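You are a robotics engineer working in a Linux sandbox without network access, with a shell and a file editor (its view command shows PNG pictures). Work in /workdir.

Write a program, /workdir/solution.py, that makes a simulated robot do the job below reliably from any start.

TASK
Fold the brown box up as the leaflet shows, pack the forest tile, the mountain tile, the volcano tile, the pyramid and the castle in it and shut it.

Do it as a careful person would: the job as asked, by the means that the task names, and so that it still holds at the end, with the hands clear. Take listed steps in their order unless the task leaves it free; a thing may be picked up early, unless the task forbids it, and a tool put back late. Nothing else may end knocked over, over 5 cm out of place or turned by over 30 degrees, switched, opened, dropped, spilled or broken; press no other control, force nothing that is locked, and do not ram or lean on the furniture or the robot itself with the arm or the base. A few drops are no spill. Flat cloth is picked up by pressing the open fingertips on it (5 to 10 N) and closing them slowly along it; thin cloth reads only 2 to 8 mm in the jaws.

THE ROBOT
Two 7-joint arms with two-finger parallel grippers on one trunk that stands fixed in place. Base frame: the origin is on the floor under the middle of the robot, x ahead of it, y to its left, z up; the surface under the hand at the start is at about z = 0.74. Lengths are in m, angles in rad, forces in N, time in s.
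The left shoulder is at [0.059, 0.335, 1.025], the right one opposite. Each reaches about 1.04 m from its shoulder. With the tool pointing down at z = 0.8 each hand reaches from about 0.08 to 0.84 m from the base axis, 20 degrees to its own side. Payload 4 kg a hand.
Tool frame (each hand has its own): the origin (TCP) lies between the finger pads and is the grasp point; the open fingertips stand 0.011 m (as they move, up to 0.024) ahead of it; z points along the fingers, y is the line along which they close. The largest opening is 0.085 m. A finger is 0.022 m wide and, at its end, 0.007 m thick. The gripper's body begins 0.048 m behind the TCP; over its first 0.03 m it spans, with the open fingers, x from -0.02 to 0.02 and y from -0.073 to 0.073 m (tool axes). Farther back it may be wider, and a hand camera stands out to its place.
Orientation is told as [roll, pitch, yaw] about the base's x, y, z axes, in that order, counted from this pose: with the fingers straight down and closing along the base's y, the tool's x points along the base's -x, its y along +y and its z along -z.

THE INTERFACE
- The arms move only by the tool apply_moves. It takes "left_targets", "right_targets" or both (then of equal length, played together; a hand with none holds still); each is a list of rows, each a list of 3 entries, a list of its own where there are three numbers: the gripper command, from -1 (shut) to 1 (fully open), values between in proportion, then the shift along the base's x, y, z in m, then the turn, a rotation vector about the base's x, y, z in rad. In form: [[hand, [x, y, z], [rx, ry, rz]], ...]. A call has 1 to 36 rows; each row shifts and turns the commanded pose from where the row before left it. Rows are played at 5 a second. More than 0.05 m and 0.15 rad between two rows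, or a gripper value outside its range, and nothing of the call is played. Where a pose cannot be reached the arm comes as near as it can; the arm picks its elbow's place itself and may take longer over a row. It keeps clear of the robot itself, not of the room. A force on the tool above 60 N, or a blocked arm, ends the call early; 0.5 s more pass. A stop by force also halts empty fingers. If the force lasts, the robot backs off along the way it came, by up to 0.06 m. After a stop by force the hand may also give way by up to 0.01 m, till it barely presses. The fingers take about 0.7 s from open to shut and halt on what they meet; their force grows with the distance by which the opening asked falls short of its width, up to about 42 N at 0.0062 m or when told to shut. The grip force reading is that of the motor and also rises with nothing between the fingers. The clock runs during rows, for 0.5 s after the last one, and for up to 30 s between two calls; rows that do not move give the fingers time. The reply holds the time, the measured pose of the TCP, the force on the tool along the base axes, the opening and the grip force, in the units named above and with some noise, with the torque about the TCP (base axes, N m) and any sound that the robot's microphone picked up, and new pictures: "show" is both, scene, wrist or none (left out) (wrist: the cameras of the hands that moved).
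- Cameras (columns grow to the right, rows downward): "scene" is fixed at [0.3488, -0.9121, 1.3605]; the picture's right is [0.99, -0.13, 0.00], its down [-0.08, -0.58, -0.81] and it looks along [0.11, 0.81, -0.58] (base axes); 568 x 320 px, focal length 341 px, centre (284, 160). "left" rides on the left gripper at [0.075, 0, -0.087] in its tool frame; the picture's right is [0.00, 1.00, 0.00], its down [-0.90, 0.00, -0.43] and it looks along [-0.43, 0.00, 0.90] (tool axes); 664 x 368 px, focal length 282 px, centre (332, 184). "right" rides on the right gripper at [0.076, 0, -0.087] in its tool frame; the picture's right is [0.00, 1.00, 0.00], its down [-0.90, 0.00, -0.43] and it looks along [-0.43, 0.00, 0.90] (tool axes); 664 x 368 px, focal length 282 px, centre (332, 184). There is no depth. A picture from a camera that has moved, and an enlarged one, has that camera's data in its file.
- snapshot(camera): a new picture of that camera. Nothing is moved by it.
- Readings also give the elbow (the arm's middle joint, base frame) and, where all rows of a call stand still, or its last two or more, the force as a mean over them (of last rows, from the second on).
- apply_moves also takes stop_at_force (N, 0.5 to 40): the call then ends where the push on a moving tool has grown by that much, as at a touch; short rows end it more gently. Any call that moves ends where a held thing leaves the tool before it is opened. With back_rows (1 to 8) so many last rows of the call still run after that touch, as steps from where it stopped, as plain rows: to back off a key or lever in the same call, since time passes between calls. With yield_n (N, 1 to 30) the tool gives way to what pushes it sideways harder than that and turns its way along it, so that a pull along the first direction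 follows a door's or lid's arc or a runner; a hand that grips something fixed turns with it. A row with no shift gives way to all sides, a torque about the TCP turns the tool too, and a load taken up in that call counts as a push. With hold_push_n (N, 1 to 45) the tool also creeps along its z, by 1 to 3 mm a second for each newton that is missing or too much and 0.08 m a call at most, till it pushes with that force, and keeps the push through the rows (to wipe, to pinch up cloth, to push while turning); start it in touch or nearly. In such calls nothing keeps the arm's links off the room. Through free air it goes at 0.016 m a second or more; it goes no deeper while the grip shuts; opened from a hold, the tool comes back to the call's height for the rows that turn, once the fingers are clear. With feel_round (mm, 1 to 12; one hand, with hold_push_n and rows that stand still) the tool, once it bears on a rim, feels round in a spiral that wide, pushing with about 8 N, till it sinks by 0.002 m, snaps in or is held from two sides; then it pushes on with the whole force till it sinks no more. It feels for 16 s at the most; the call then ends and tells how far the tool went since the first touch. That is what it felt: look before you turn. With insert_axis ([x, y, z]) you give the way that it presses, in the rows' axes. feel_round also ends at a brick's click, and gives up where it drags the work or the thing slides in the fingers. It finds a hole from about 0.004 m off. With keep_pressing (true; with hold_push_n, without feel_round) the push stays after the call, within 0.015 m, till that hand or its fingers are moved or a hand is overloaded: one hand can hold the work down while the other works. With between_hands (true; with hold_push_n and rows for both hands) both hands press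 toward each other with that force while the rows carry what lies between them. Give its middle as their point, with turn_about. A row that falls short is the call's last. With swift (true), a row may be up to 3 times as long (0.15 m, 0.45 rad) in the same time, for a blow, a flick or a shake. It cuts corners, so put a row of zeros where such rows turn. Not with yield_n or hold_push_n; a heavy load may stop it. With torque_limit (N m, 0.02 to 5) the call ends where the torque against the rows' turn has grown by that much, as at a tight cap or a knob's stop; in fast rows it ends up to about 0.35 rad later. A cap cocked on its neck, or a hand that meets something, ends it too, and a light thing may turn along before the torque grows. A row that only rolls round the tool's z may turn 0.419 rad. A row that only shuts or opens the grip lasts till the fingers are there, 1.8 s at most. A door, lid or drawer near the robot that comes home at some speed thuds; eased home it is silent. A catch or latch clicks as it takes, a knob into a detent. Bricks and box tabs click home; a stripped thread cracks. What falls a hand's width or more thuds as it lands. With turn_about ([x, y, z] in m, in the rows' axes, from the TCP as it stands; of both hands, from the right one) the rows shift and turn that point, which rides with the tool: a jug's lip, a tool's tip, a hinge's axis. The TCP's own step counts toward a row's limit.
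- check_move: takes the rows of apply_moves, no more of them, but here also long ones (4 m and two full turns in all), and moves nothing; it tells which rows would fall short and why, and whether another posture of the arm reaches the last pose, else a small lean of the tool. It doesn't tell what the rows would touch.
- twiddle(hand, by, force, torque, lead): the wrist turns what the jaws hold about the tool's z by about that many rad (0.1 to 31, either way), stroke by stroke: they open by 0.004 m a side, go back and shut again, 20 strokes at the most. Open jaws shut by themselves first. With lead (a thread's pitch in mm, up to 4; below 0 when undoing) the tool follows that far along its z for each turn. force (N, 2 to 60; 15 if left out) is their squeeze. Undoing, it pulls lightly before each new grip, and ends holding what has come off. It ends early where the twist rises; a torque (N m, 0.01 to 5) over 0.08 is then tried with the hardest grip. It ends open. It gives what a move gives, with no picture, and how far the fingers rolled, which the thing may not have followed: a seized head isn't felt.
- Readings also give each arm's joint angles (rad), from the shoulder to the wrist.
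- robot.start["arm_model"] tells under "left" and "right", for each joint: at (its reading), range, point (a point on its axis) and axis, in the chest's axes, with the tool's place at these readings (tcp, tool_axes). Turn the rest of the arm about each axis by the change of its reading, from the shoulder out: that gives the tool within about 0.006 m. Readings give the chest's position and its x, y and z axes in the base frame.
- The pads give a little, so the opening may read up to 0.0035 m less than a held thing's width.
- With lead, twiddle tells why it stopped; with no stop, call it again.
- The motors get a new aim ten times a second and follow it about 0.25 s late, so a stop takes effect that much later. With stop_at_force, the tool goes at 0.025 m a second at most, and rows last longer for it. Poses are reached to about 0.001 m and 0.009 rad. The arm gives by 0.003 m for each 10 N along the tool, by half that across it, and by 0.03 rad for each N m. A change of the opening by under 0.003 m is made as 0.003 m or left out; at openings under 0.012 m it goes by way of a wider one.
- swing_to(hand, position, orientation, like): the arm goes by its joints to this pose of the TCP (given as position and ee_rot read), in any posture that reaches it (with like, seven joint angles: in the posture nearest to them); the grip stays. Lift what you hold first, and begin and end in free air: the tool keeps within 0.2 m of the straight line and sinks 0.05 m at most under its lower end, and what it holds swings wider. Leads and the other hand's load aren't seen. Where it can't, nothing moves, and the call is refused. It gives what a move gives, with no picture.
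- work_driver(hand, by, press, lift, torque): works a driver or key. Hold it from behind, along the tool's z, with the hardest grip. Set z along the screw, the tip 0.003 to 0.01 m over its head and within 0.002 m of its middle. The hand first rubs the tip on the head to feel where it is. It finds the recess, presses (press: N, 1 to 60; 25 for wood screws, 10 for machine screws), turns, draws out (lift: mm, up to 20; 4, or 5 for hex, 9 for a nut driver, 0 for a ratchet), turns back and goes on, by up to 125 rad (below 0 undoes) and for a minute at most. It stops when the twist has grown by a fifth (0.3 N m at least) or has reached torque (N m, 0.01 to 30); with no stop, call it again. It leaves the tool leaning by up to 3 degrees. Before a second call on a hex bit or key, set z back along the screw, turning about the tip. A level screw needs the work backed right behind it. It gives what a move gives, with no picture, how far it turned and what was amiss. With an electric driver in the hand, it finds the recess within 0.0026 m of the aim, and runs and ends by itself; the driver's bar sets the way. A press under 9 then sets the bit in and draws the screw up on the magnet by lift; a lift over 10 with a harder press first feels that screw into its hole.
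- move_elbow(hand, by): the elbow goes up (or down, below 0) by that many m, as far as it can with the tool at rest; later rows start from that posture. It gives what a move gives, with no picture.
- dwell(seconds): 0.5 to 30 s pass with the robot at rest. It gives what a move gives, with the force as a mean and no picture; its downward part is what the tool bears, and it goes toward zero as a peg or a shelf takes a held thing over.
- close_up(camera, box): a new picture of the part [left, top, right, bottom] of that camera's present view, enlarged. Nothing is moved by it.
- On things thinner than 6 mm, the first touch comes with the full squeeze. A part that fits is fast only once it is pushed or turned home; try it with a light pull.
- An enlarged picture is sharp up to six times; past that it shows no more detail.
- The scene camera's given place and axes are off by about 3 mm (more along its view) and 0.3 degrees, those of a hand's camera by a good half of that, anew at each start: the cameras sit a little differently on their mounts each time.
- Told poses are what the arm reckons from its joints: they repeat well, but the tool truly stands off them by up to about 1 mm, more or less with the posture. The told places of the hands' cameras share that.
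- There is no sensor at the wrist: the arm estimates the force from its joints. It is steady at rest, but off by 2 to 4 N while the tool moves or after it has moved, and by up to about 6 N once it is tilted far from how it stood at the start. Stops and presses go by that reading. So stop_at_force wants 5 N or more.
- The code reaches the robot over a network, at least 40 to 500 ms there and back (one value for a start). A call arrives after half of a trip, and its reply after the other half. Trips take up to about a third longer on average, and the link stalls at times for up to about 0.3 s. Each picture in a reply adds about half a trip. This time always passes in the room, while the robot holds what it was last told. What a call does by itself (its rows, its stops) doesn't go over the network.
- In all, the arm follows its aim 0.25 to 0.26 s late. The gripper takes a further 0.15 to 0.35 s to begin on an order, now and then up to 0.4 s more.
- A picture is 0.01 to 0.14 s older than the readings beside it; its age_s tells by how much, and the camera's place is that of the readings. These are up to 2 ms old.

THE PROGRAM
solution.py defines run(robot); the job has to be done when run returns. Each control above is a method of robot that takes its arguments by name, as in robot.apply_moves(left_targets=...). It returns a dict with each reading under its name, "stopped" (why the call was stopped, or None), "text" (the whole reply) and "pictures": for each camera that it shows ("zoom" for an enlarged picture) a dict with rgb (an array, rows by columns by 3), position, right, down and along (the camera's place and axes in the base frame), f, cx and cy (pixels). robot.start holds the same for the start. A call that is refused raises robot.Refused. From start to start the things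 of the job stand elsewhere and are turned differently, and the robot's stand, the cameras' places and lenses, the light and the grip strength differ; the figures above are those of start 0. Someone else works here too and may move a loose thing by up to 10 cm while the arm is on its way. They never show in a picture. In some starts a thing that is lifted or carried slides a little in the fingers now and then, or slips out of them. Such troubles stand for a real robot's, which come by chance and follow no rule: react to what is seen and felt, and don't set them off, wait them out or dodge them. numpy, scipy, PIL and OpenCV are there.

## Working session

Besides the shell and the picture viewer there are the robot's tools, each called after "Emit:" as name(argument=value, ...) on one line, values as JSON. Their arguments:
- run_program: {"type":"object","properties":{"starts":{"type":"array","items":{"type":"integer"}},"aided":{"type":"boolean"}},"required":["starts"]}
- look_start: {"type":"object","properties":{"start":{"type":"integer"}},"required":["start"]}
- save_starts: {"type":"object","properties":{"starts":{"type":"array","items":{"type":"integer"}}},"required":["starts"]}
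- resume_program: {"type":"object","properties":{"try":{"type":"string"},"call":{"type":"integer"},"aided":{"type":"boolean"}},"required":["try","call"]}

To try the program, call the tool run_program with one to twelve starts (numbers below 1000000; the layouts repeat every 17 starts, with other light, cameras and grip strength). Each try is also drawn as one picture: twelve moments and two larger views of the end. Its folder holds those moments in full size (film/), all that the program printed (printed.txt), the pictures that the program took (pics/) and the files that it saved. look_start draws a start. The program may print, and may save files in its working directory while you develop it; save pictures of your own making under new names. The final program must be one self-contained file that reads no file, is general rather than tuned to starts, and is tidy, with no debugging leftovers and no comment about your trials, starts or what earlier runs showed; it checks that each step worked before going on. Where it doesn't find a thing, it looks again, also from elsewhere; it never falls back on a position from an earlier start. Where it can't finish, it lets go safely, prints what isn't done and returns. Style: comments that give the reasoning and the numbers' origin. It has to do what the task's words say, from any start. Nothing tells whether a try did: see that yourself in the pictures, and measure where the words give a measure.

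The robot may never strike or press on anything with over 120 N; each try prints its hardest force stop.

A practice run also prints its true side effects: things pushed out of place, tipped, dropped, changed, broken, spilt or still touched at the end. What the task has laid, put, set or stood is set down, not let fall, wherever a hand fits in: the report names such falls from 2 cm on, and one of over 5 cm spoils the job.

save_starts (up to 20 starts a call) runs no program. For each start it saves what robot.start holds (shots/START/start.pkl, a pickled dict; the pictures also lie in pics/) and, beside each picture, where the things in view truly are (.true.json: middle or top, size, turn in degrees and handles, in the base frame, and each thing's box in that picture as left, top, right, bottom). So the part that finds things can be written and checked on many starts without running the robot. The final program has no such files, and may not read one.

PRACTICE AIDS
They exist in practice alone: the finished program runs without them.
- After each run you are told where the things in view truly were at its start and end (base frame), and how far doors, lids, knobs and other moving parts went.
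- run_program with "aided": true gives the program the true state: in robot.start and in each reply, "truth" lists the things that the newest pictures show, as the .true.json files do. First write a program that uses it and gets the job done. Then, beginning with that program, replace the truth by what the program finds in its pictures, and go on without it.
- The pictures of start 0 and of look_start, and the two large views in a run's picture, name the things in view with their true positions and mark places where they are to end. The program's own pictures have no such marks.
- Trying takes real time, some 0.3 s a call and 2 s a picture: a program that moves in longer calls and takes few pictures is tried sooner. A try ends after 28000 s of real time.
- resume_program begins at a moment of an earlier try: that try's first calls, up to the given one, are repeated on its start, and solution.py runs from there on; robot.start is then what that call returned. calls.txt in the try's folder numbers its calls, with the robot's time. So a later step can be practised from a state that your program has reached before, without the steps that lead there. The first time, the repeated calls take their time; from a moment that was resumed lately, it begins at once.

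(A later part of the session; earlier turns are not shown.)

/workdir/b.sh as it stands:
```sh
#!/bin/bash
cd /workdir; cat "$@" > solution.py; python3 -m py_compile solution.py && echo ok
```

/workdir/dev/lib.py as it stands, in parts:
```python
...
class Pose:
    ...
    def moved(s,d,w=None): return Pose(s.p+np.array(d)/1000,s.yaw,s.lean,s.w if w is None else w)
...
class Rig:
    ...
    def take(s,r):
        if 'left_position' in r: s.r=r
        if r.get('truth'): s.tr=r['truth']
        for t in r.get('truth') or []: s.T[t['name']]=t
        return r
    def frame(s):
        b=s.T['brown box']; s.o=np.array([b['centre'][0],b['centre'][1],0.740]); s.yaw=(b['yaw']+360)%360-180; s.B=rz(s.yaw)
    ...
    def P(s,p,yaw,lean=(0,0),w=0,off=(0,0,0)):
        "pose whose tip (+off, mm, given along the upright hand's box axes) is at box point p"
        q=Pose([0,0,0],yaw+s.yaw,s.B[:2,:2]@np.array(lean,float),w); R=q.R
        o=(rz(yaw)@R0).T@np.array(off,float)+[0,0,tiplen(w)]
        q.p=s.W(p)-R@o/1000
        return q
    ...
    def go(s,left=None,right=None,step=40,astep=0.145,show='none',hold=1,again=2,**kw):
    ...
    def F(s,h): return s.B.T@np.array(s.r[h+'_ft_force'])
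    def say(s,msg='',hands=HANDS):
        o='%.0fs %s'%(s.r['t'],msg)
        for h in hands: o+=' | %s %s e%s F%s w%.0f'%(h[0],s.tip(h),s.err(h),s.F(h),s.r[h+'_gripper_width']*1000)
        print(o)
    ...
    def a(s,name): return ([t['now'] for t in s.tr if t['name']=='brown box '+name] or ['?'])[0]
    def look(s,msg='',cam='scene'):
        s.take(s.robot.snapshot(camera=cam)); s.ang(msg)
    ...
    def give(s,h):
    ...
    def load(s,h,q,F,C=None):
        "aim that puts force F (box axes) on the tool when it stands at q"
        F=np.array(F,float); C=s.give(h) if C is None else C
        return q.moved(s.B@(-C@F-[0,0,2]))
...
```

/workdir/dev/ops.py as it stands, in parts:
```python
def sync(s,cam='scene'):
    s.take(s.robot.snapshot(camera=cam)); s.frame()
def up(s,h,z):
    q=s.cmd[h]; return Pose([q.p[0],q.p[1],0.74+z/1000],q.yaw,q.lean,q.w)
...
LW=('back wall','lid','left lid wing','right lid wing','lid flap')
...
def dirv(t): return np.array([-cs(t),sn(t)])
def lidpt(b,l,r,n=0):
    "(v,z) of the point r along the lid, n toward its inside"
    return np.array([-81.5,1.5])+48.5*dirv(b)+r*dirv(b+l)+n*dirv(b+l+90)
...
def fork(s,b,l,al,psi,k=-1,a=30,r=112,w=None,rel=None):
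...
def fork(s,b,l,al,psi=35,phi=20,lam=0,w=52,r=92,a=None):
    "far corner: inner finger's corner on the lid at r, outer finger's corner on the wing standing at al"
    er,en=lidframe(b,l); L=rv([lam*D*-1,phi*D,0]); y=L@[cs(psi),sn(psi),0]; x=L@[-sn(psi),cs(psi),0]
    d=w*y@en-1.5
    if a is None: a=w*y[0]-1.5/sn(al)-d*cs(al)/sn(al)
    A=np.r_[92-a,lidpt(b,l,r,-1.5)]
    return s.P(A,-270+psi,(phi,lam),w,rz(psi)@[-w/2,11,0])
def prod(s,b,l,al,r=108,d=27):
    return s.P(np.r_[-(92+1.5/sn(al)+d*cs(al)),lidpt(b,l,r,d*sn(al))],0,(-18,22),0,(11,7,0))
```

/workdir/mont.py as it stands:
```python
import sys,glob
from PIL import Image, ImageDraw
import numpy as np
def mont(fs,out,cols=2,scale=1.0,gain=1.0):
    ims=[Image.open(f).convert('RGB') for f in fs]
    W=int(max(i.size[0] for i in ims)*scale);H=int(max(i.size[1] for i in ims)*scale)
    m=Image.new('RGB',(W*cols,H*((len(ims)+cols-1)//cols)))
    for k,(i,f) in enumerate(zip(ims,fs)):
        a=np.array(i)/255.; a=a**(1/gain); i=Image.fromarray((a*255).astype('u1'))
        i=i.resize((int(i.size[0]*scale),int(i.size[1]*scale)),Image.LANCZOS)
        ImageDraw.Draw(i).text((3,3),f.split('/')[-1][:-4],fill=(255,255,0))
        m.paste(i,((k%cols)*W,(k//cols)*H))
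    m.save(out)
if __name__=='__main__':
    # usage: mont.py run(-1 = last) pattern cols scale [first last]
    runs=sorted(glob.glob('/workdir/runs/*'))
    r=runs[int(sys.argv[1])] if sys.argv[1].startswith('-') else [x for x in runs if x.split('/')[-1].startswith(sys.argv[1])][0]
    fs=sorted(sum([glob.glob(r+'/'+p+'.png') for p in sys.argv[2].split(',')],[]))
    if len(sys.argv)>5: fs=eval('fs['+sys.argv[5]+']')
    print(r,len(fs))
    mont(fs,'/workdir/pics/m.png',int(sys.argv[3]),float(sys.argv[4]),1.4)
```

Emit:
resume_program(try="047_start0", call=151, aided=true)

```text
start 0: the program ran to its end; ended at 503 s after 48 calls; force stops 0; side effects: none; picture: runs/048_start0/film.png
truly, at the start (base frame, m): brown box middle [0.485, -0.185, 0.741], turned -180.0 degrees; forest tile middle [0.307, 0.087, 0.756], turned -167.0 degrees; brown box inside top [0.485, -0.186, 0.743], turned -180.0 degrees; mountain tile middle [0.39, 0.106, 0.756], turned -167.0 degrees; volcano tile middle [0.473, 0.124, 0.756], turned -167.0 degrees; pyramid middle [0.329, 0.174, 0.756], turned -167.0 degrees; castle middle [0.417, 0.193, 0.756], turned -167.0 degrees; brown box front wall middle [0.485, -0.078, 0.741], turned to -0.0 degrees (shut 90.0, open 0.0); brown box wall top middle [0.485, -0.051, 0.741], turned to -0.0 degrees (shut 90.0, open 0.0); flannel middle [0.576, 0.35, 0.756], its own corners [[0.692, 0.4, 0.741], [0.628, 0.317, 0.741], [0.498, 0.281, 0.741], [0.502, 0.431, 0.741]], 33% lying open; brown box right front ear middle [0.364, -0.078, 0.741], turned to -0.0 degrees (shut 90.0, open 0.0); brown box inner wall middle [0.485, -0.023, 0.741], turned to -0.0 degrees (shut 90.0, open 0.0); brown box right side middle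 [0.364, -0.185, 0.741], turned to 0.0 degrees (shut 90.0, open 0.0); tile board middle [0.382, 0.145, 0.743], turned -77.0 degrees; brown box left front ear middle [0.606, -0.077, 0.741], turned to -0.0 degrees (shut 90.0, open 0.0); brown box left side middle [0.606, -0.184, 0.741], turned to 0.0 degrees (shut 90.0, open 0.0)
truly, at the end (base frame, m): brown box middle [0.464, -0.164, 0.741], turned 180.0 degrees; forest tile middle [0.463, -0.156, 0.753], turned -154.0 degrees; brown box inside top [0.464, -0.166, 0.743], turned 180.0 degrees; mountain tile middle [0.423, -0.211, 0.753], turned -150.0 degrees; volcano tile middle [0.472, -0.189, 0.764], turned -154.0 degrees; pyramid middle [0.503, -0.127, 0.76], turned -150.0 degrees; castle middle [0.427, -0.126, 0.76], turned -151.0 degrees; brown box wall top middle [0.464, -0.086, 0.791], turned to 83.9 degrees (shut 90.0, open 0.0); brown box inner wall middle [0.464, -0.09, 0.767], turned to 95.2 degrees (shut 90.0, open 0.0); brown box front wall middle [0.464, -0.082, 0.766], turned to 89.4 degrees (shut 90.0, open 0.0); brown box right side middle [0.367, -0.164, 0.766], turned to 88.9 degrees (shut 90.0, open 0.0); brown box left side middle [0.561, -0.165, 0.766], turned to 88.9 degrees (shut 90.0, open 0.0); brown box right back ear middle [0.394, -0.244, 0.766], turned to 86.0 degrees (shut 90.0, open 0.0); brown box left back ear middle [0.533, -0.245, 0.766], turned to 86.1 degrees (shut 90.0, open 0.0); brown box back wall middle [0.463, -0.263, 0.759], turned to 44.8 degrees (shut 90.0, open 0.0); brown box lid middle [0.463, -0.311, 0.846], turned to 21.7 degrees (shut 90.0, open 0.0)
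truly, parts that move: brown box front wall turns from 90 (shut) to 0 (open) degrees: -0 at the start, -0 to 89.4 on the way, 89.4 at the end; brown box wall top turns from 90 (shut) to 0 (open) degrees: -0 at the start, -0 to 84.2 on the way, 83.9 at the end; brown box right front ear turns from 90 (shut) to 0 (open) degrees: -0 at the start, -0 to 89.6 on the way, 89.6 at the end; brown box inner wall turns from 90 (shut) to 0 (open) degrees: -0 at the start, -0 to 95.2 on the way, 95.2 at the end; brown box right side turns from 90 (shut) to 0 (open) degrees: 0 at the start, 0 to 88.9 on the way, 88.9 at the end; brown box left front ear turns from 90 (shut) to 0 (open) degrees: -0 at the start, -0 to -0 on the way, -0 at the end; brown box left side turns from 90 (shut) to 0 (open) degrees: 0 at the start, 0 to 88.9 on the way, 88.9 at the end; brown box right back ear turns from 90 (shut) to 0 (open) degrees: 85.8 at the start, 85.7 to 89.8 on the way, 86 at the end
396s press | l [ 0.1 -8.5  6.2] e[ 5.2 -5.6 22.8] F[ 0.9  3.1 31.7] w0
   df [-2.3  1.6 29.6]
[-2.1 -6.   3.5]   ANG back bw=90 fw=89 iw=95 lbe=90 lid=15 ls=89 rbe=90 rs=89 wt=84 ([0.464, -0.165, 0.741], 180.0, 0)
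   ANG rest bw=46 fw=89 iw=95 lbe=86 lf=92 lid=22 ls=89 rbe=86 rfe=90 rs=89 wt=84 ([0.464, -0.165, 0.741], -180.0, 0)
429s forest tile | l [-156.1  250.7   10.4] e[-0.2 -0.2 -0.1] F[1.7 0.2 0.7] w47
  STOP stopped in row 12 (left hand): the held thing left the tool; the commanded pose is now the measured one
434s down | l [ 37.2 -46.5   5. ] e[0.2 0.2 0.6] F[1.6 0.6 3.9] w0
445s mountain tile | l [-73.2 270.4  10.7] e[-0.2  0.6  0.2] F[-0.4  2.   2.2] w47
450s down | l [-37.8 -46.3   7.9] e[-0.8 -0.2  0.4] F[3.5 2.  5. ] w47
460s volcano tile | l [  9.7 288.2   9.5] e[-0.3  0.3 -1. ] F[2.9 1.  0.6] w47
465s down | l [ 2.2 -8.6 25.6] e[ 2.  -4.2 18.1] F[-0.6  2.3 25. ] w47
477s pyramid | l [-134.3  338.     9.7] e[-0.3  0.1 -0.8] F[ 2.  -0.9  0.9] w47
482s down | l [38.5 36.3 17.7] e[ 1.6 -1.3 10.2] F[-1.   4.4 17.4] w47
492s castle | l [-45.8 357.4   9.3] e[ 0.2  0.5 -1.2] F[1.8 0.2 1.3] w47
497s down | l [-35.1  35.2  17.2] e[ 1.6 -2.4  9.7] F[-1.2  5.7 18.6] w47
   ANG  bw=45 fw=89 iw=95 lbe=86 ls=89 rbe=86 rfe=90 rs=89 wt=84 ([0.464, -0.164, 0.741], 180.0, 0)
forest tile [ 0.  8. 13.] -154.0 0
mountain tile [-40. -47.  13.] -150.0 0
volcano tile [  9. -25.  24.] -154.0 29
pyramid [40. 37. 20.] -150.0 15
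castle [-36.  38.  20.] -151.0 17
```

```bash
cd /workdir && python3 mont.py 048 'pics/*left' 3 0.8 -11:; sed -n '165,176p' runs/048_start0/calls.txt
```

```text
/workdir/runs/048_start0 11
165 428.8 s apply_moves
166 431.9 s apply_moves
167 433.0 s apply_moves
168 434.5 s apply_moves
169 436.9 s apply_moves
170 438.6 s apply_moves
171 441.6 s apply_moves
172 442.9 s apply_moves
173 445.2 s apply_moves
174 448.6 s apply_moves
175 450.1 s apply_moves
176 452.2 s apply_moves
```

View /workdir/pics/m.png

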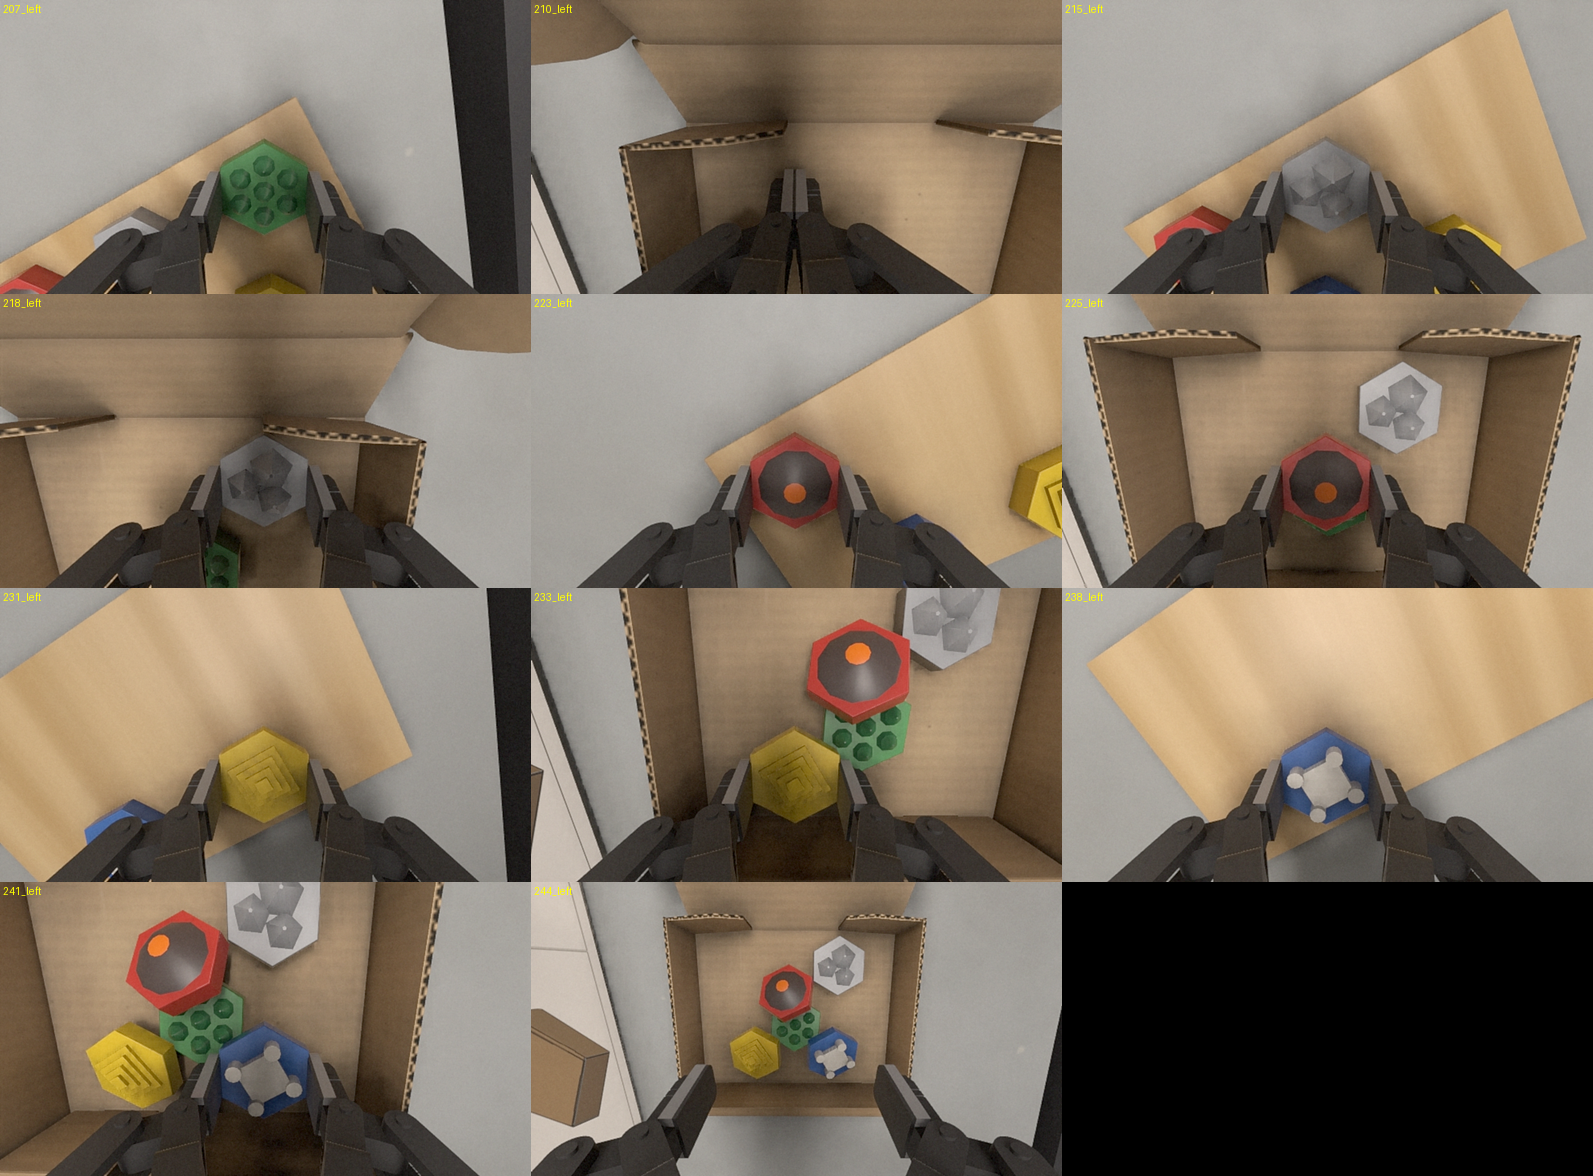

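```bash
cd /workdir && cat > dev/e9.py <<'E'
def run(robot):
    s=Rig(robot); sync(s)
    pr=lambda m: print(m,s.F('left'),s.F('right'),[s.a(n) for n in LW],s.T['brown box']['centre'],s.T['brown box']['yaw'])
    lam=lambda t: np.interp(t,[55,90,135,180],[-50,-32,0,10])
    K=lambda b,l,al,**k: fork(s,b,l,al,lam=lam(b+l),**k)
    s.go(left=s.P([-170,90,150],0,(-18,22),0),right=[K(25,15,45).moved([0,-20,60]),K(25,15,45)],show='both'); pr('ready')
    s.go(right=[K(b,l,45) for b,l in((45,22),(60,28),(75,36),(90,45))],step=12,show='both'); pr('up'); s.frame()
    s.go(right=K(90,46,45),left=[prod(s,90,46,45).moved([-15,0,30]),prod(s,90,46,45)],step=20,show='both'); pr('near')
    A=(60,75,90,100)
    s.go(right=[K(90,46,a) for a in A],left=[prod(s,90,46,a) for a in A],step=20,show='both'); pr('squeeze')
    for L in((50,54),(58,63)):
        s.go(right=[K(90,l,100) for l in L],left=[prod(s,90,l,100) for l in L],step=20,show='both'); pr(L)
    s.go(right=K(90,63,48),left=prod(s,90,63,48),step=8,show='both'); pr('let go')
    s.go(left=s.P([-170,90,150],0,(-18,22),0))
    for L in((68,72),(76,80),(85,90,93)):
        s.go(right=[K(90,l,48) for l in L],step=6,show='both'); pr(L)
    robot.dwell(seconds=3)
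    s.go(right=up(s,'right',150),step=15,show='both'); pr('rel')
    s.take(robot.dwell(seconds=20)); s.look()
E
./b.sh dev/lib.py dev/ops.py dev/e9.py
```

```text
ok
```

Emit:
resume_program(try="048_start0", call=199, aided=true)

```text
start 0: the program ran to its end; ended at 562 s after 17 calls; force stops 1, the hardest at 74 N; side effects: tile box lid is still touched; picture: runs/049_start0/film.png
truly, at the start (base frame, m): brown box middle [0.485, -0.185, 0.741], turned -180.0 degrees; forest tile middle [0.307, 0.087, 0.756], turned -167.0 degrees; brown box inside top [0.485, -0.186, 0.743], turned -180.0 degrees; mountain tile middle [0.39, 0.106, 0.756], turned -167.0 degrees; volcano tile middle [0.473, 0.124, 0.756], turned -167.0 degrees; pyramid middle [0.329, 0.174, 0.756], turned -167.0 degrees; castle middle [0.417, 0.193, 0.756], turned -167.0 degrees; brown box front wall middle [0.485, -0.078, 0.741], turned to -0.0 degrees (shut 90.0, open 0.0); brown box wall top middle [0.485, -0.051, 0.741], turned to -0.0 degrees (shut 90.0, open 0.0); flannel middle [0.576, 0.35, 0.756], its own corners [[0.692, 0.4, 0.741], [0.628, 0.317, 0.741], [0.498, 0.281, 0.741], [0.502, 0.431, 0.741]], 33% lying open; brown box right front ear middle [0.364, -0.078, 0.741], turned to -0.0 degrees (shut 90.0, open 0.0); brown box inner wall middle [0.485, -0.023, 0.741], turned to -0.0 degrees (shut 90.0, open 0.0); brown box right side middle [0.364, -0.185, 0.741], turned to 0.0 degrees (shut 90.0, open 0.0); tile board middle [0.382, 0.145, 0.743], turned -77.0 degrees; brown box left front ear middle [0.606, -0.077, 0.741], turned to -0.0 degrees (shut 90.0, open 0.0); brown box left side middle [0.606, -0.184, 0.741], turned to 0.0 degrees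 (shut 90.0, open 0.0)
truly, at the end (base frame, m): brown box middle [0.422, -0.084, 0.741], turned -141.0 degrees; forest tile middle [0.48, -0.096, 0.753], turned -114.0 degrees; brown box inside top [0.423, -0.085, 0.743], turned -141.0 degrees; mountain tile middle [0.422, -0.142, 0.753], turned -109.0 degrees; volcano tile middle [0.426, -0.088, 0.753], turned -112.0 degrees; pyramid middle [0.429, -0.031, 0.753], turned -112.0 degrees; castle middle [0.369, -0.078, 0.753], turned -111.0 degrees; brown box left lid wing middle [0.558, -0.084, 0.863], turned to 46.7 degrees (shut 90.0, open 0.0); brown box lid middle [0.485, -0.161, 0.861], turned to 33.9 degrees (shut 90.0, open 0.0); brown box lid flap middle [0.469, -0.141, 0.935], turned to 91.2 degrees (shut 90.0, open 0.0); brown box left back ear middle [0.526, -0.101, 0.767], turned to 87.1 degrees (shut 90.0, open 0.0); brown box right front ear middle [0.32, -0.066, 0.767], turned to 89.8 degrees (shut 90.0, open 0.0); brown box back wall middle [0.481, -0.156, 0.763], turned to 60.6 degrees (shut 90.0, open 0.0); brown box wall top middle [0.372, -0.023, 0.791], turned to 83.7 degrees (shut 90.0, open 0.0); brown box left side middle [0.497, -0.022, 0.766], turned to 88.8 degrees (shut 90.0, open 0.0); brown box right side middle [0.347, -0.145, 0.766], turned to 88.8 degrees (shut 90.0, open 0.0)
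truly, parts that move: brown box front wall turns from 90 (shut) to 0 (open) degrees: -0 at the start, -0 to 89.4 on the way, 89.4 at the end; brown box wall top turns from 90 (shut) to 0 (open) degrees: -0 at the start, -0 to 84 on the way, 83.7 at the end; brown box right front ear turns from 90 (shut) to 0 (open) degrees: -0 at the start, -0 to 89.9 on the way, 89.8 at the end; brown box inner wall turns from 90 (shut) to 0 (open) degrees: -0 at the start, -0 to 95.4 on the way, 95.4 at the end; brown box right side turns from 90 (shut) to 0 (open) degrees: 0 at the start, 0 to 88.9 on the way, 88.8 at the end; brown box left front ear turns from 90 (shut) to 0 (open) degrees: -0 at the start, -0 to 89.6 on the way, 89.6 at the end; brown box left side turns from 90 (shut) to 0 (open) degrees: 0 at the start, 0 to 88.9 on the way, 88.8 at the end; brown box lid flap turns from 90 (shut) to 0 (open) degrees: 91.1 at the start, 91.1 to 91.7 on the way, 91.2 at the end
ready [1.8 0.8 0.5] [-1.7  1.4  0.8] [44.2, 21.3, 57.7, 54.6, 91.6] [0.465, -0.164, 0.741] -180.0
up [ 3.2  0.9 -0.1] [-1.3 -1.9 -1. ] [85.2, 34.4, 57.7, 54.6, 91.5] [0.463, -0.144, 0.741] -172.0
near [2.4 0.5 1.4] [-1.  -2.7 -1.1] ['?', 33.7, 57.6, 54.6, 91.5] [0.456, -0.122, 0.741] -163.0
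squeeze [-0.2  0.   1.5] [ 2.3 -1.8 -1. ] [79.3, 35.1, 73.7, 90.8, 91.5] [0.442, -0.116, 0.741] -158.0
(50, 54) [-2.6  1.   0.5] [ 0.6 -4.   3.8] [79.4, 43.9, 73.7, 93.9, '?'] [0.443, -0.118, 0.742] -157.0
(58, 63) [-0.1 -0.1  1.4] [-0.2 -4.9  8.7] ['?', 47.9, 71.9, 95.4, '?'] [0.446, -0.121, 0.741] -154.0
let go [ 3.4 -1.   1.6] [ 0.  -1.3  2.5] [84.2, 35.6, 58.1, 55.0, '?'] [0.454, -0.108, 0.741] -152.0
(68, 72) [ 5.3 -0.9 -0.9] [-0.3 -2.4  1. ] [90.3, 37.8, 58.0, 55.0, '?'] [0.453, -0.107, 0.741] -151.0
(76, 80) [ 5.3 -0.9 -0.9] [ 0.8 -4.1  8.8] [90.5, 45.3, 54.4, 54.3, '?'] [0.452, -0.106, 0.741] -151.0
(85, 90, 93) [ 5.3 -0.9 -0.9] [ 4.8 -4.1 29.6] [90.9, 54.4, 35.7, 35.7, '?'] [0.452, -0.106, 0.741] -151.0
  STOP stopped in row 4 (right hand): the held thing left the tool; the commanded pose is now the measured one
rel [ 5.3 -0.9 -1. ] [-0.1 -0.8 -1.2] [60.6, 33.9, 46.7, '?', 91.2] [0.422, -0.084, 0.741] -141.0
   ANG  bw=61 lbe=87 lf=91 lid=34 llw=47 ls=89 rfe=90 rs=89 wt=84 ([0.422, -0.084, 0.741], -141.0, 0)
```

```bash
cd /workdir && cat > dev/e9.py <<'E'
def run(robot):
    s=Rig(robot); sync(s)
    pr=lambda m: print(m,s.F('left'),s.F('right'),[s.a(n) for n in LW],s.T['brown box']['centre'],s.T['brown box']['yaw'])
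    lam=lambda t: np.interp(t,[55,90,135,180],[-55,-35,0,20])
    K=lambda b,l,al,**k: fork(s,b,l,al,lam=lam(b+l),w=80,psi=21,phi=11,r=92,**k)
    s.go(left=s.P([-170,0,170],0,(-18,22),0),right=[K(25,15,45).moved([0,-20,60]),K(25,15,45)]); 
    s.go(right=[K(b,l,45) for b,l in((45,22),(58,27))],step=12,show='scene'); pr('up')
    s.go(left=[prod(s,58,27,45).moved([-15,0,30]),prod(s,58,27,45)],step=20,show='both'); pr('near')
    A=(60,75,90,100)
    s.go(right=[K(58,27,a) for a in A],left=[prod(s,58,27,a) for a in A],step=20,show='both'); pr('squeeze')
    for L in(((64,30),(70,33),(76,36),(82,40)),((86,43),(89,47),(90,50)),((90,54),(90,58),(90,63))):
        s.go(right=[K(b,l,100) for b,l in L],left=[prod(s,b,l,100) for b,l in L],step=30,show='both'); pr(L[-1])
    s.go(right=K(90,63,50),left=prod(s,90,63,50),step=8,show='scene'); pr('let go')
    s.go(left=s.P([-170,90,150],0,(-18,22),0))
    for L in((68,72),(76,80),(85,90,92)):
        s.go(right=[K(90,l,50) for l in L],step=6,show='scene',stop_at_force=12); pr(L)
    robot.dwell(seconds=3)
    s.go(right=up(s,'right',150),step=15,show='both'); pr('rel')
    s.take(robot.dwell(seconds=20)); s.look()
E
./b.sh dev/lib.py dev/ops.py dev/e9.py
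```

```text
ok
```

Emit:
resume_program(try="048_start0", call=199, aided=true)

```text
start 0: the program ran to its end; ended at 560 s after 17 calls; force stops 0; side effects: none; picture: runs/050_start0/film.png
truly, at the start (base frame, m): brown box middle [0.485, -0.185, 0.741], turned -180.0 degrees; forest tile middle [0.307, 0.087, 0.756], turned -167.0 degrees; brown box inside top [0.485, -0.186, 0.743], turned -180.0 degrees; mountain tile middle [0.39, 0.106, 0.756], turned -167.0 degrees; volcano tile middle [0.473, 0.124, 0.756], turned -167.0 degrees; pyramid middle [0.329, 0.174, 0.756], turned -167.0 degrees; castle middle [0.417, 0.193, 0.756], turned -167.0 degrees; brown box front wall middle [0.485, -0.078, 0.741], turned to -0.0 degrees (shut 90.0, open 0.0); brown box wall top middle [0.485, -0.051, 0.741], turned to -0.0 degrees (shut 90.0, open 0.0); flannel middle [0.576, 0.35, 0.756], its own corners [[0.692, 0.4, 0.741], [0.628, 0.317, 0.741], [0.498, 0.281, 0.741], [0.502, 0.431, 0.741]], 33% lying open; brown box right front ear middle [0.364, -0.078, 0.741], turned to -0.0 degrees (shut 90.0, open 0.0); brown box inner wall middle [0.485, -0.023, 0.741], turned to -0.0 degrees (shut 90.0, open 0.0); brown box right side middle [0.364, -0.185, 0.741], turned to 0.0 degrees (shut 90.0, open 0.0); tile board middle [0.382, 0.145, 0.743], turned -77.0 degrees; brown box left front ear middle [0.606, -0.077, 0.741], turned to -0.0 degrees (shut 90.0, open 0.0); brown box left side middle [0.606, -0.184, 0.741], turned to 0.0 degrees (shut 90.0, open 0.0)
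truly, at the end (base frame, m): brown box middle [0.472, -0.149, 0.741], turned -177.0 degrees; mountain tile middle [0.436, -0.2, 0.753], turned -148.0 degrees; volcano tile middle [0.471, -0.155, 0.753], turned -148.0 degrees; pyramid middle [0.508, -0.111, 0.753], turned -148.0 degrees; castle middle [0.433, -0.114, 0.753], turned -147.0 degrees; brown box left lid wing middle [0.565, -0.144, 0.794], turned to 87.2 degrees (shut 90.0, open 0.0); brown box lid middle [0.472, -0.157, 0.812], turned to 73.6 degrees (shut 90.0, open 0.0); brown box left side middle [0.569, -0.145, 0.766], turned to 88.9 degrees (shut 90.0, open 0.0); brown box lid flap middle [0.468, -0.078, 0.813], turned to 91.2 degrees (shut 90.0, open 0.0); brown box left back ear middle [0.545, -0.224, 0.767], turned to 90.0 degrees (shut 90.0, open 0.0); brown box left front ear middle [0.536, -0.068, 0.767], turned to 89.6 degrees (shut 90.0, open 0.0); brown box wall top middle [0.468, -0.071, 0.791], turned to 83.8 degrees (shut 90.0, open 0.0); brown box inner wall middle [0.468, -0.075, 0.767], turned to 95.3 degrees (shut 90.0, open 0.0); brown box back wall middle [0.476, -0.231, 0.766], turned to 90.5 degrees (shut 90.0, open 0.0); brown box front wall middle [0.468, -0.068, 0.766], turned to 89.4 degrees (shut 90.0, open 0.0); brown box right lid wing middle [0.379, -0.153, 0.794], turned to 87.2 degrees (shut 90.0, open 0.0)
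truly, parts that move: brown box front wall turns from 90 (shut) to 0 (open) degrees: -0 at the start, -0 to 89.4 on the way, 89.4 at the end; brown box wall top turns from 90 (shut) to 0 (open) degrees: -0 at the start, -0 to 83.9 on the way, 83.8 at the end; brown box right front ear turns from 90 (shut) to 0 (open) degrees: -0 at the start, -0 to 89.6 on the way, 89.6 at the end; brown box inner wall turns from 90 (shut) to 0 (open) degrees: -0 at the start, -0 to 95.3 on the way, 95.3 at the end; brown box right side turns from 90 (shut) to 0 (open) degrees: 0 at the start, 0 to 88.9 on the way, 88.9 at the end; brown box left front ear turns from 90 (shut) to 0 (open) degrees: -0 at the start, -0 to 89.6 on the way, 89.6 at the end; brown box left side turns from 90 (shut) to 0 (open) degrees: 0 at the start, 0 to 88.9 on the way, 88.9 at the end; brown box left back ear turns from 90 (shut) to 0 (open) degrees: 86 at the start, 86 to 90 on the way, 90 at the end
up [3.5 1.6 0.1] [-1.4  1.3 -1.6] [59.1, 24.4, 57.7, 54.6, 91.6] [0.466, -0.163, 0.741] -179.0
near [ 2.8 -0.6  0.6] [-1.2  1.4 -1.6] [59.1, 24.4, 57.6, 54.6, 91.6] [0.466, -0.163, 0.741] -179.0
squeeze [-3.5  1.5  0.6] [ 4.2  0.4 -1.6] [58.0, 24.2, 88.4, 92.3, 91.6] [0.464, -0.16, 0.742] 179.0
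(82, 40) [ 0.1 -0.5  0.6] [ 2.5 -1.7  0.6] [79.2, 36.5, 99.7, 92.3, 91.5] [0.464, -0.153, 0.742] -179.0
(90, 50) [-0.2  0.2  1.7] [ 3.7 -1.3 -0.2] [88.3, 46.2, 97.6, 93.7, '?'] [0.464, -0.152, 0.741] -178.0
(90, 63) [ 0.5  0.4 -0.5] [ 2.6 -1.3  0. ] [90.5, 57.1, 97.6, 93.7, '?'] [0.465, -0.153, 0.741] -178.0
let go [3.9 0.4 1.1] [-1.2 -2.4 -0.3] [90.5, 57.2, 86.7, 86.7, '?'] [0.473, -0.151, 0.741] -177.0
(68, 72) [3.4 2.  1.9] [ 0.5 -2.8  2.2] [90.5, 66.1, 87.0, 87.0, '?'] [0.472, -0.151, 0.741] -177.0
(76, 80) [4.1 1.7 1.2] [ 1.  -4.5  6.4] [90.5, 73.6, 87.2, 87.2, '?'] [0.472, -0.15, 0.741] -177.0
  STOP stopped in row 4 (right hand): the force on the tool changed by as much as was asked; the commanded pose now lies on the row's line, as far along as the tool got
(85, 90, 92) [3.6 1.1 0.4] [-0.4 -2.8  3.8] [90.5, 73.6, 87.2, 87.2, '?'] [0.472, -0.15, 0.741] -177.0
rel [3.7 1.1 0.4] [ 0.6 -2.4 -1.8] [90.5, 73.6, 87.2, 87.2, 91.2] [0.472, -0.149, 0.741] -177.0
   ANG  bw=90 fw=89 iw=95 lbe=90 lf=91 lfe=90 lid=74 llw=87 ls=89 rlw=87 wt=84 ([0.472, -0.149, 0.741], -177.0, 0)
```

```bash
cd /workdir
cat >> dev/ops.py <<'E'
def tuck(s,l,f,d=19):
    v,z=lidpt(90,l,153)+d*dirv(90+l+f)-1.5*dirv(180+l+f)
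    return s.P([-20,v,z],90,(0,50),0,(0,-11,0))
E
cat > dev/e9.py <<'E'
def run(robot):
    s=Rig(robot); sync(s)
    pr=lambda m: print(m,s.F('left'),s.F('right'),[s.a(n) for n in LW],s.T['brown box']['centre'],s.T['brown box']['yaw'])
    Q=lambda l: s.P(np.r_[10,lidpt(90,l,100,-1.5)],-270,(0,-15),0,(0,11,0))
    s.go(right=[Q(40),Q(66)],left=[tuck(s,70,60).moved([0,30,60]),tuck(s,70,70)],show='both'); pr('ready'); s.frame()
    s.go(left=tuck(s,73,108),step=5,show='both'); pr('tuck')
    s.go(left=tuck(s,78,108),right=Q(80),step=6,show='both'); pr('in')
    s.go(left=tuck(s,78,108).moved([0,50,30]),step=15)
    s.go(right=Q(93),step=5,show='scene',stop_at_force=12); pr('shut')
    robot.dwell(seconds=3)
    s.go(right=up(s,'right',150),step=15,show='both'); pr('rel')
    s.take(robot.dwell(seconds=30)); s.look(); s.take(robot.dwell(seconds=30)); s.look()
E
./b.sh dev/lib.py dev/ops.py dev/e9.py
```

```text
ok
```

Emit:
resume_program(try="050_start0", call=215, aided=true)

```text
start 0: the program ran to its end; ended at 639 s after 12 calls; force stops 0; side effects: none; picture: runs/051_start0/film.png
truly, at the start (base frame, m): brown box middle [0.485, -0.185, 0.741], turned -180.0 degrees; forest tile middle [0.307, 0.087, 0.756], turned -167.0 degrees; brown box inside top [0.485, -0.186, 0.743], turned -180.0 degrees; mountain tile middle [0.39, 0.106, 0.756], turned -167.0 degrees; volcano tile middle [0.473, 0.124, 0.756], turned -167.0 degrees; pyramid middle [0.329, 0.174, 0.756], turned -167.0 degrees; castle middle [0.417, 0.193, 0.756], turned -167.0 degrees; brown box front wall middle [0.485, -0.078, 0.741], turned to -0.0 degrees (shut 90.0, open 0.0); brown box wall top middle [0.485, -0.051, 0.741], turned to -0.0 degrees (shut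 90.0, open 0.0); flannel middle [0.576, 0.35, 0.756], its own corners [[0.692, 0.4, 0.741], [0.628, 0.317, 0.741], [0.498, 0.281, 0.741], [0.502, 0.431, 0.741]], 33% lying open; brown box right front ear middle [0.364, -0.078, 0.741], turned to -0.0 degrees (shut 90.0, open 0.0); brown box inner wall middle [0.485, -0.023, 0.741], turned to -0.0 degrees (shut 90.0, open 0.0); brown box right side middle [0.364, -0.185, 0.741], turned to 0.0 degrees (shut 90.0, open 0.0); tile board middle [0.382, 0.145, 0.743], turned -77.0 degrees; brown box left front ear middle [0.606, -0.077, 0.741], turned to -0.0 degrees (shut 90.0, open 0.0); brown box left side middle [0.606, -0.184, 0.741], turned to 0.0 degrees (shut 90.0, open 0.0)
truly, at the end (base frame, m): brown box lid middle [0.473, -0.161, 0.812], turned to 73.6 degrees (shut 90.0, open 0.0); brown box lid flap middle [0.469, -0.082, 0.813], turned to 91.3 degrees (shut 90.0, open 0.0); brown box wall top middle [0.468, -0.075, 0.791], turned to 83.8 degrees (shut 90.0, open 0.0); brown box front wall middle [0.468, -0.072, 0.766], turned to 89.4 degrees (shut 90.0, open 0.0); brown box inner wall middle [0.468, -0.079, 0.767], turned to 95.3 degrees (shut 90.0, open 0.0); brown box left lid wing middle [0.566, -0.147, 0.794], turned to 87.2 degrees (shut 90.0, open 0.0); brown box right lid wing middle [0.38, -0.158, 0.794], turned to 87.2 degrees (shut 90.0, open 0.0); brown box back wall middle [0.478, -0.235, 0.766], turned to 90.5 degrees (shut 90.0, open 0.0); brown box left side middle [0.57, -0.148, 0.766], turned to 88.8 degrees (shut 90.0, open 0.0); brown box right side middle [0.376, -0.159, 0.766], turned to 88.8 degrees (shut 90.0, open 0.0); tile board middle [0.382, 0.146, 0.743], turned -77.0 degrees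; box leaflet middle [0.749, -0.215, 0.873], turned -84.0 degrees; flannel middle [0.576, 0.35, 0.756], its own corners [[0.692, 0.4, 0.741], [0.628, 0.317, 0.741], [0.498, 0.281, 0.741], [0.502, 0.431, 0.741]], 33% lying open
truly, parts that move: brown box front wall turns from 90 (shut) to 0 (open) degrees: -0 at the start, -0 to 89.4 on the way, 89.4 at the end; brown box wall top turns from 90 (shut) to 0 (open) degrees: -0 at the start, -0 to 83.9 on the way, 83.8 at the end; brown box right front ear turns from 90 (shut) to 0 (open) degrees: -0 at the start, -0 to -0 on the way, -0 at the end; brown box inner wall turns from 90 (shut) to 0 (open) degrees: -0 at the start, -0 to 95.3 on the way, 95.3 at the end; brown box right side turns from 90 (shut) to 0 (open) degrees: 0 at the start, 0 to 88.9 on the way, 88.8 at the end; brown box left front ear turns from 90 (shut) to 0 (open) degrees: -0 at the start, -0 to -0 on the way, -0 at the end; brown box left side turns from 90 (shut) to 0 (open) degrees: 0 at the start, 0 to 88.9 on the way, 88.8 at the end; brown box left back ear turns from 90 (shut) to 0 (open) degrees: 86 at the start, 86 to 90 on the way, 89.9 at the end
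ready [ 6.  -1.8  2.2] [-2.3 -0.3 -0.3] [90.5, 73.6, 87.2, 87.2, 91.2] [0.472, -0.149, 0.741] -177.0
tuck [ 6.1 -0.   1.8] [-2.3 -0.4 -0.3] [90.4, 73.6, 87.2, 87.2, 92.6] [0.472, -0.149, 0.741] -177.0
in [4.3 1.5 3.6] [-7.2 -7.2 21.6] [90.5, 73.6, 87.2, 87.2, 93.7] [0.472, -0.149, 0.741] -177.0
  STOP stopped in row 3 (right hand): the force on the tool changed by as much as was asked; the commanded pose now lies on the row's line, as far along as the tool got
shut [5.4 0.3 1.5] [-2.6 -2.2  2.6] [90.5, 73.6, 87.2, 87.2, 92.6] [0.472, -0.149, 0.741] -177.0
rel [5.6 0.3 1.7] [-0.6 -0.1 -2.1] [90.5, 73.6, 87.2, 87.2, 91.3] [0.472, -0.149, 0.741] -177.0
   ANG  bw=90 fw=89 iw=95 lf=91 lid=74 llw=87 ls=89 rlw=87 rs=89 wt=84 
   ANG  bw=90 fw=89 iw=95 lf=91 lid=74 llw=87 ls=89 rlw=87 rs=89 wt=84
```

```bash
cd /workdir && python3 - <<'E'
s=open('dev/ops.py').read()
i=s.index('def tuck')
s=s[:i]+'''def tuck(s,l,f,d=22):
    v,z=lidpt(90,l,153)+d*dirv(90+l+f)-1.5*dirv(180+l+f)
    return s.P([-20,v,z],180,(0,50),0,(0,-7,0))
'''
open('dev/ops.py','w').write(s)
E
cat > dev/e9.py <<'E'
def run(robot):
    s=Rig(robot); sync(s)
    pr=lambda m: print(m,s.F('left'),s.F('right'),[s.a(n) for n in LW],s.T['brown box back wall']['centre'])
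    Q=lambda l,r=55: s.P(np.r_[10,lidpt(90,l,r,-1.5)],-270,(0,-20),0,(0,11,0))
    s.go(right=[Q(20),Q(64)],left=[tuck(s,70,60).moved([0,30,60]),tuck(s,72,70)]); C=s.give('right')
    s.go(right=s.load('right',Q(73.6),(0,0,9),C),step=4,show='both'); pr('ready')
    s.go(left=tuck(s,73.6,112),step=4,show='both'); pr('tuck')
    s.go(left=tuck(s,77,112),right=s.load('right',Q(78),(0,0,8),C),step=4,show='both'); pr('in')
    s.go(left=tuck(s,77,112).moved([0,50,30]),step=15,show='scene'); pr('out')
    s.go(right=[Q(55),Q(68,125)],step=20)
    s.go(right=[Q(l,125) for l in (78,86,90,95)],step=5,show='scene',stop_at_force=12); pr('shut'); s.say('',['right'])
    robot.dwell(seconds=3)
    s.go(right=up(s,'right',150),step=15,show='both'); pr('rel')
    s.take(robot.dwell(seconds=30)); s.look(); s.take(robot.dwell(seconds=30)); s.look()
E
./b.sh dev/lib.py dev/ops.py dev/e9.py
```

```text
ok
```

Emit:
resume_program(try="050_start0", call=215, aided=true)

```text
start 0: the program ran to its end; ended at 648 s after 14 calls; force stops 0; side effects: none; picture: runs/052_start0/film.png
truly, at the start (base frame, m): brown box middle [0.485, -0.185, 0.741], turned -180.0 degrees; forest tile middle [0.307, 0.087, 0.756], turned -167.0 degrees; brown box inside top [0.485, -0.186, 0.743], turned -180.0 degrees; mountain tile middle [0.39, 0.106, 0.756], turned -167.0 degrees; volcano tile middle [0.473, 0.124, 0.756], turned -167.0 degrees; pyramid middle [0.329, 0.174, 0.756], turned -167.0 degrees; castle middle [0.417, 0.193, 0.756], turned -167.0 degrees; brown box front wall middle [0.485, -0.078, 0.741], turned to -0.0 degrees (shut 90.0, open 0.0); brown box wall top middle [0.485, -0.051, 0.741], turned to -0.0 degrees (shut 90.0, open 0.0); flannel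 middle [0.576, 0.35, 0.756], its own corners [[0.692, 0.4, 0.741], [0.628, 0.317, 0.741], [0.498, 0.281, 0.741], [0.502, 0.431, 0.741]], 33% lying open; brown box right front ear middle [0.364, -0.078, 0.741], turned to -0.0 degrees (shut 90.0, open 0.0); brown box inner wall middle [0.485, -0.023, 0.741], turned to -0.0 degrees (shut 90.0, open 0.0); brown box right side middle [0.364, -0.185, 0.741], turned to 0.0 degrees (shut 90.0, open 0.0); tile board middle [0.382, 0.145, 0.743], turned -77.0 degrees; brown box left front ear middle [0.606, -0.077, 0.741], turned to -0.0 degrees (shut 90.0, open 0.0); brown box left side middle [0.606, -0.184, 0.741], turned to 0.0 degrees (shut 90.0, open 0.0)
truly, at the end (base frame, m): brown box inside top [0.472, -0.151, 0.743], turned -177.0 degrees; brown box wall top middle [0.468, -0.071, 0.791], turned to 83.6 degrees (shut 90.0, open 0.0); brown box front wall middle [0.468, -0.068, 0.766], turned to 89.4 degrees (shut 90.0, open 0.0); brown box inner wall middle [0.468, -0.075, 0.767], turned to 95.5 degrees (shut 90.0, open 0.0); brown box lid flap middle [0.469, -0.079, 0.764], turned to 91.0 degrees (shut 90.0, open 0.0); brown box lid middle [0.472, -0.154, 0.787], turned to 92.0 degrees (shut 90.0, open 0.0); brown box left lid wing middle [0.565, -0.147, 0.768], turned to 87.8 degrees (shut 90.0, open 0.0); brown box left side middle [0.569, -0.144, 0.766], turned to 89.5 degrees (shut 90.0, open 0.0); brown box right lid wing middle [0.38, -0.156, 0.768], turned to 87.8 degrees (shut 90.0, open 0.0); brown box back wall middle [0.476, -0.231, 0.766], turned to 90.5 degrees (shut 90.0, open 0.0); brown box right side middle [0.376, -0.154, 0.766], turned to 89.5 degrees (shut 90.0, open 0.0); tile board middle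 [0.382, 0.146, 0.743], turned -77.0 degrees; box leaflet middle [0.749, -0.215, 0.873], turned -84.0 degrees; flannel middle [0.576, 0.35, 0.756], its own corners [[0.692, 0.4, 0.741], [0.628, 0.317, 0.741], [0.498, 0.281, 0.741], [0.502, 0.431, 0.741]], 33% lying open
truly, parts that move: brown box front wall turns from 90 (shut) to 0 (open) degrees: -0 at the start, -0 to 89.4 on the way, 89.4 at the end; brown box wall top turns from 90 (shut) to 0 (open) degrees: -0 at the start, -0 to 83.8 on the way, 83.6 at the end; brown box right front ear turns from 90 (shut) to 0 (open) degrees: -0 at the start, -0 to 89.6 on the way, 89.6 at the end; brown box inner wall turns from 90 (shut) to 0 (open) degrees: -0 at the start, -0 to 95.5 on the way, 95.5 at the end; brown box right side turns from 90 (shut) to 0 (open) degrees: 0 at the start, 0 to 89.5 on the way, 89.5 at the end; brown box left front ear turns from 90 (shut) to 0 (open) degrees: -0 at the start, -0 to 89.6 on the way, 89.6 at the end; brown box left side turns from 90 (shut) to 0 (open) degrees: 0 at the start, 0 to 89.5 on the way, 89.5 at the end; brown box left lid wing turns from 90 (shut) to 0 (open) degrees: 87.2 at the start, 87.2 to 87.8 on the way, 87.8 at the end
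ready [ 4.4 -0.2  1.5] [-3.5 -2.4 14. ] [90.5, 73.6, 87.2, 87.2, 91.2] [0.476, -0.231, 0.766]
tuck [4.3 3.3 2.6] [-2.8 -2.6 12.5] [90.3, 75.0, 87.2, 87.2, 109.5] [0.476, -0.231, 0.766]
in [7.1 3.3 0.1] [-2.8 -3.7 15.5] [90.5, 78.4, 87.3, 87.3, 110.2] [0.476, -0.231, 0.766]
out [ 4.  -0.2  1.3] [-0.4 -2.1  7.5] [90.5, 85.2, 87.5, 87.5, 94.1] [0.476, -0.231, 0.766]
  STOP stopped in row 13 (right hand): the force on the tool changed by as much as was asked; the commanded pose now lies on the row's line, as far along as the tool got
shut [ 5.  -0.4  0.6] [-1.1 -0.6  1.5] [90.5, 92.0, 87.8, 87.8, 91.0] [0.476, -0.231, 0.766]
579s  | r [ 9.7 32.4 51.1] e[0. 0. 0.] F[-1.1 -0.6  1.5] w0
rel [ 5.  -0.5  0.6] [-1.3  0.4  0. ] [90.5, 92.0, 87.8, 87.8, 91.0] [0.476, -0.231, 0.766]
   ANG  bw=90 fw=89 iw=96 lf=91 lid=92 llw=88 ls=90 rlw=88 rs=90 wt=84 
   ANG  bw=90 fw=89 iw=96 lf=91 lid=92 llw=88 ls=90 rlw=88 rs=90 wt=84
```

```bash
cd /workdir && cp dev/e9.py dev/e_tuck.py && cp runs/050_start0/solution.py dev/ref_close.py
cat ortho.py; sed -n 20,60p lay.py; cat start0/pics/000_left.json
```

```text
import numpy as np, json, glob, cv2, sys
from PIL import Image
def load(f):
    c=json.load(open(f[:-4]+'.json')); c['rgb']=np.array(Image.open(f).convert('RGB')); return c
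def proj(c,P):
    d=P-np.array(c['position']); z=d@np.array(c['along'])
    return c['cx']+c['f']*(d@np.array(c['right']))/z, c['cy']+c['f']*(d@np.array(c['down']))/z
if __name__=='__main__':
    fs=sorted(glob.glob('runs/003_start0/pics/*zoom.png'))[:12]
    s=0.0003
    ys=np.arange(-0.53,0.02,s); xs=np.arange(0.32,0.65,s)
    Y,X=np.meshgrid(ys,xs); P=np.stack([X,Y,np.full_like(X,0.743)],-1)
    out=np.zeros(X.shape+(3,),np.uint8); best=np.full(X.shape,9.)
    for f in fs:
        c=load(f); u,v=proj(c,P); h,w=c['rgb'].shape[:2]
        ok=(u>0)&(u<w-1)&(v>0)&(v<h-1)
        im=cv2.remap(c['rgb'],(u-.5).astype('f4'),(v-.5).astype('f4'),cv2.INTER_LINEAR)
        d=np.abs(Y-c['position'][1])+(im.sum(-1)<60)*1
        m=ok&(d<best); out[m]=im[m]; best[m]=d[m]
    out=np.clip(out*1.5,0,255).astype('u1')
    for y in np.arange(-0.52,0.02,0.02):
        u=int((y-ys[0])/s); cv2.line(out,(u,0),(u,12),(255,255,0)); cv2.putText(out,'%d'%round((y+0.185)*1000),(u-15,25),0,0.4,(255,255,0))
    for x in np.arange(0.325,0.65,0.02):
        v=int((x-xs[0])/s); cv2.line(out,(0,v),(12,v),(255,255,0)); cv2.putText(out,'%d'%round((x-.485)*1000),(14,v+4),0,0.4,(255,255,0))
    Image.fromarray(out).save('pics/ortho.png')
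        im=cv2.remap(c['rgb'],(u-.5).astype('f4'),(v-.5).astype('f4'),cv2.INTER_LINEAR)
        ok=(u>0)&(u<w)&(v>0)&(v<h)
        if cam!='scene': ok&=(v<215)|((abs(u-332)<95)&(v<350))
        out[ok]=im[ok]
    out=(255*(out/255)**0.7).astype('u1')
    px=lambda u,v:(int((500-v)/s),int((350-u)/s))
    for u in(200,-200): cv2.line(out,px(u,500),px(u,-450),(255,0,0))
    cv2.line(out,px(350,250),px(-350,250),(255,0,0))
    for sh in((0.06,0.33),(0.06,-0.33)):
        q=B.T@(np.array(sh)-b['centre'][:2])*1000; cv2.circle(out,px(*q),int(720/s),(0,255,255) if sh[1]>0 else (0,0,255))
    cv2.putText(out,str(i),(3,15),0,0.6,(255,255,0),2)
    tiles.append(out)
    print(i,np.round(st['right_position'],2),np.round(st['left_position'],2),st['right_ee_rot'],st['right_joint angles'][6],st['left_joint angles'][6],st['chest position'],round(st['pictures']['right']['f']))
  tiles+= [tiles[0]*0]*3
  Image.fromarray(np.vstack([np.hstack(tiles[k*5:k*5+5]) for k in range(4)])).save('pics/m.png')
{"position": [0.3935, 0.2761, 1.1699], "right": [-0.0002, 1.0, 0.0004], "down": [0.9031, -0.0, 0.4294], "along": [0.4294, 0.0004, -0.9031], "f": 282.3, "cx": 332.0, "cy": 184.0, "age_s": 0.048}
```

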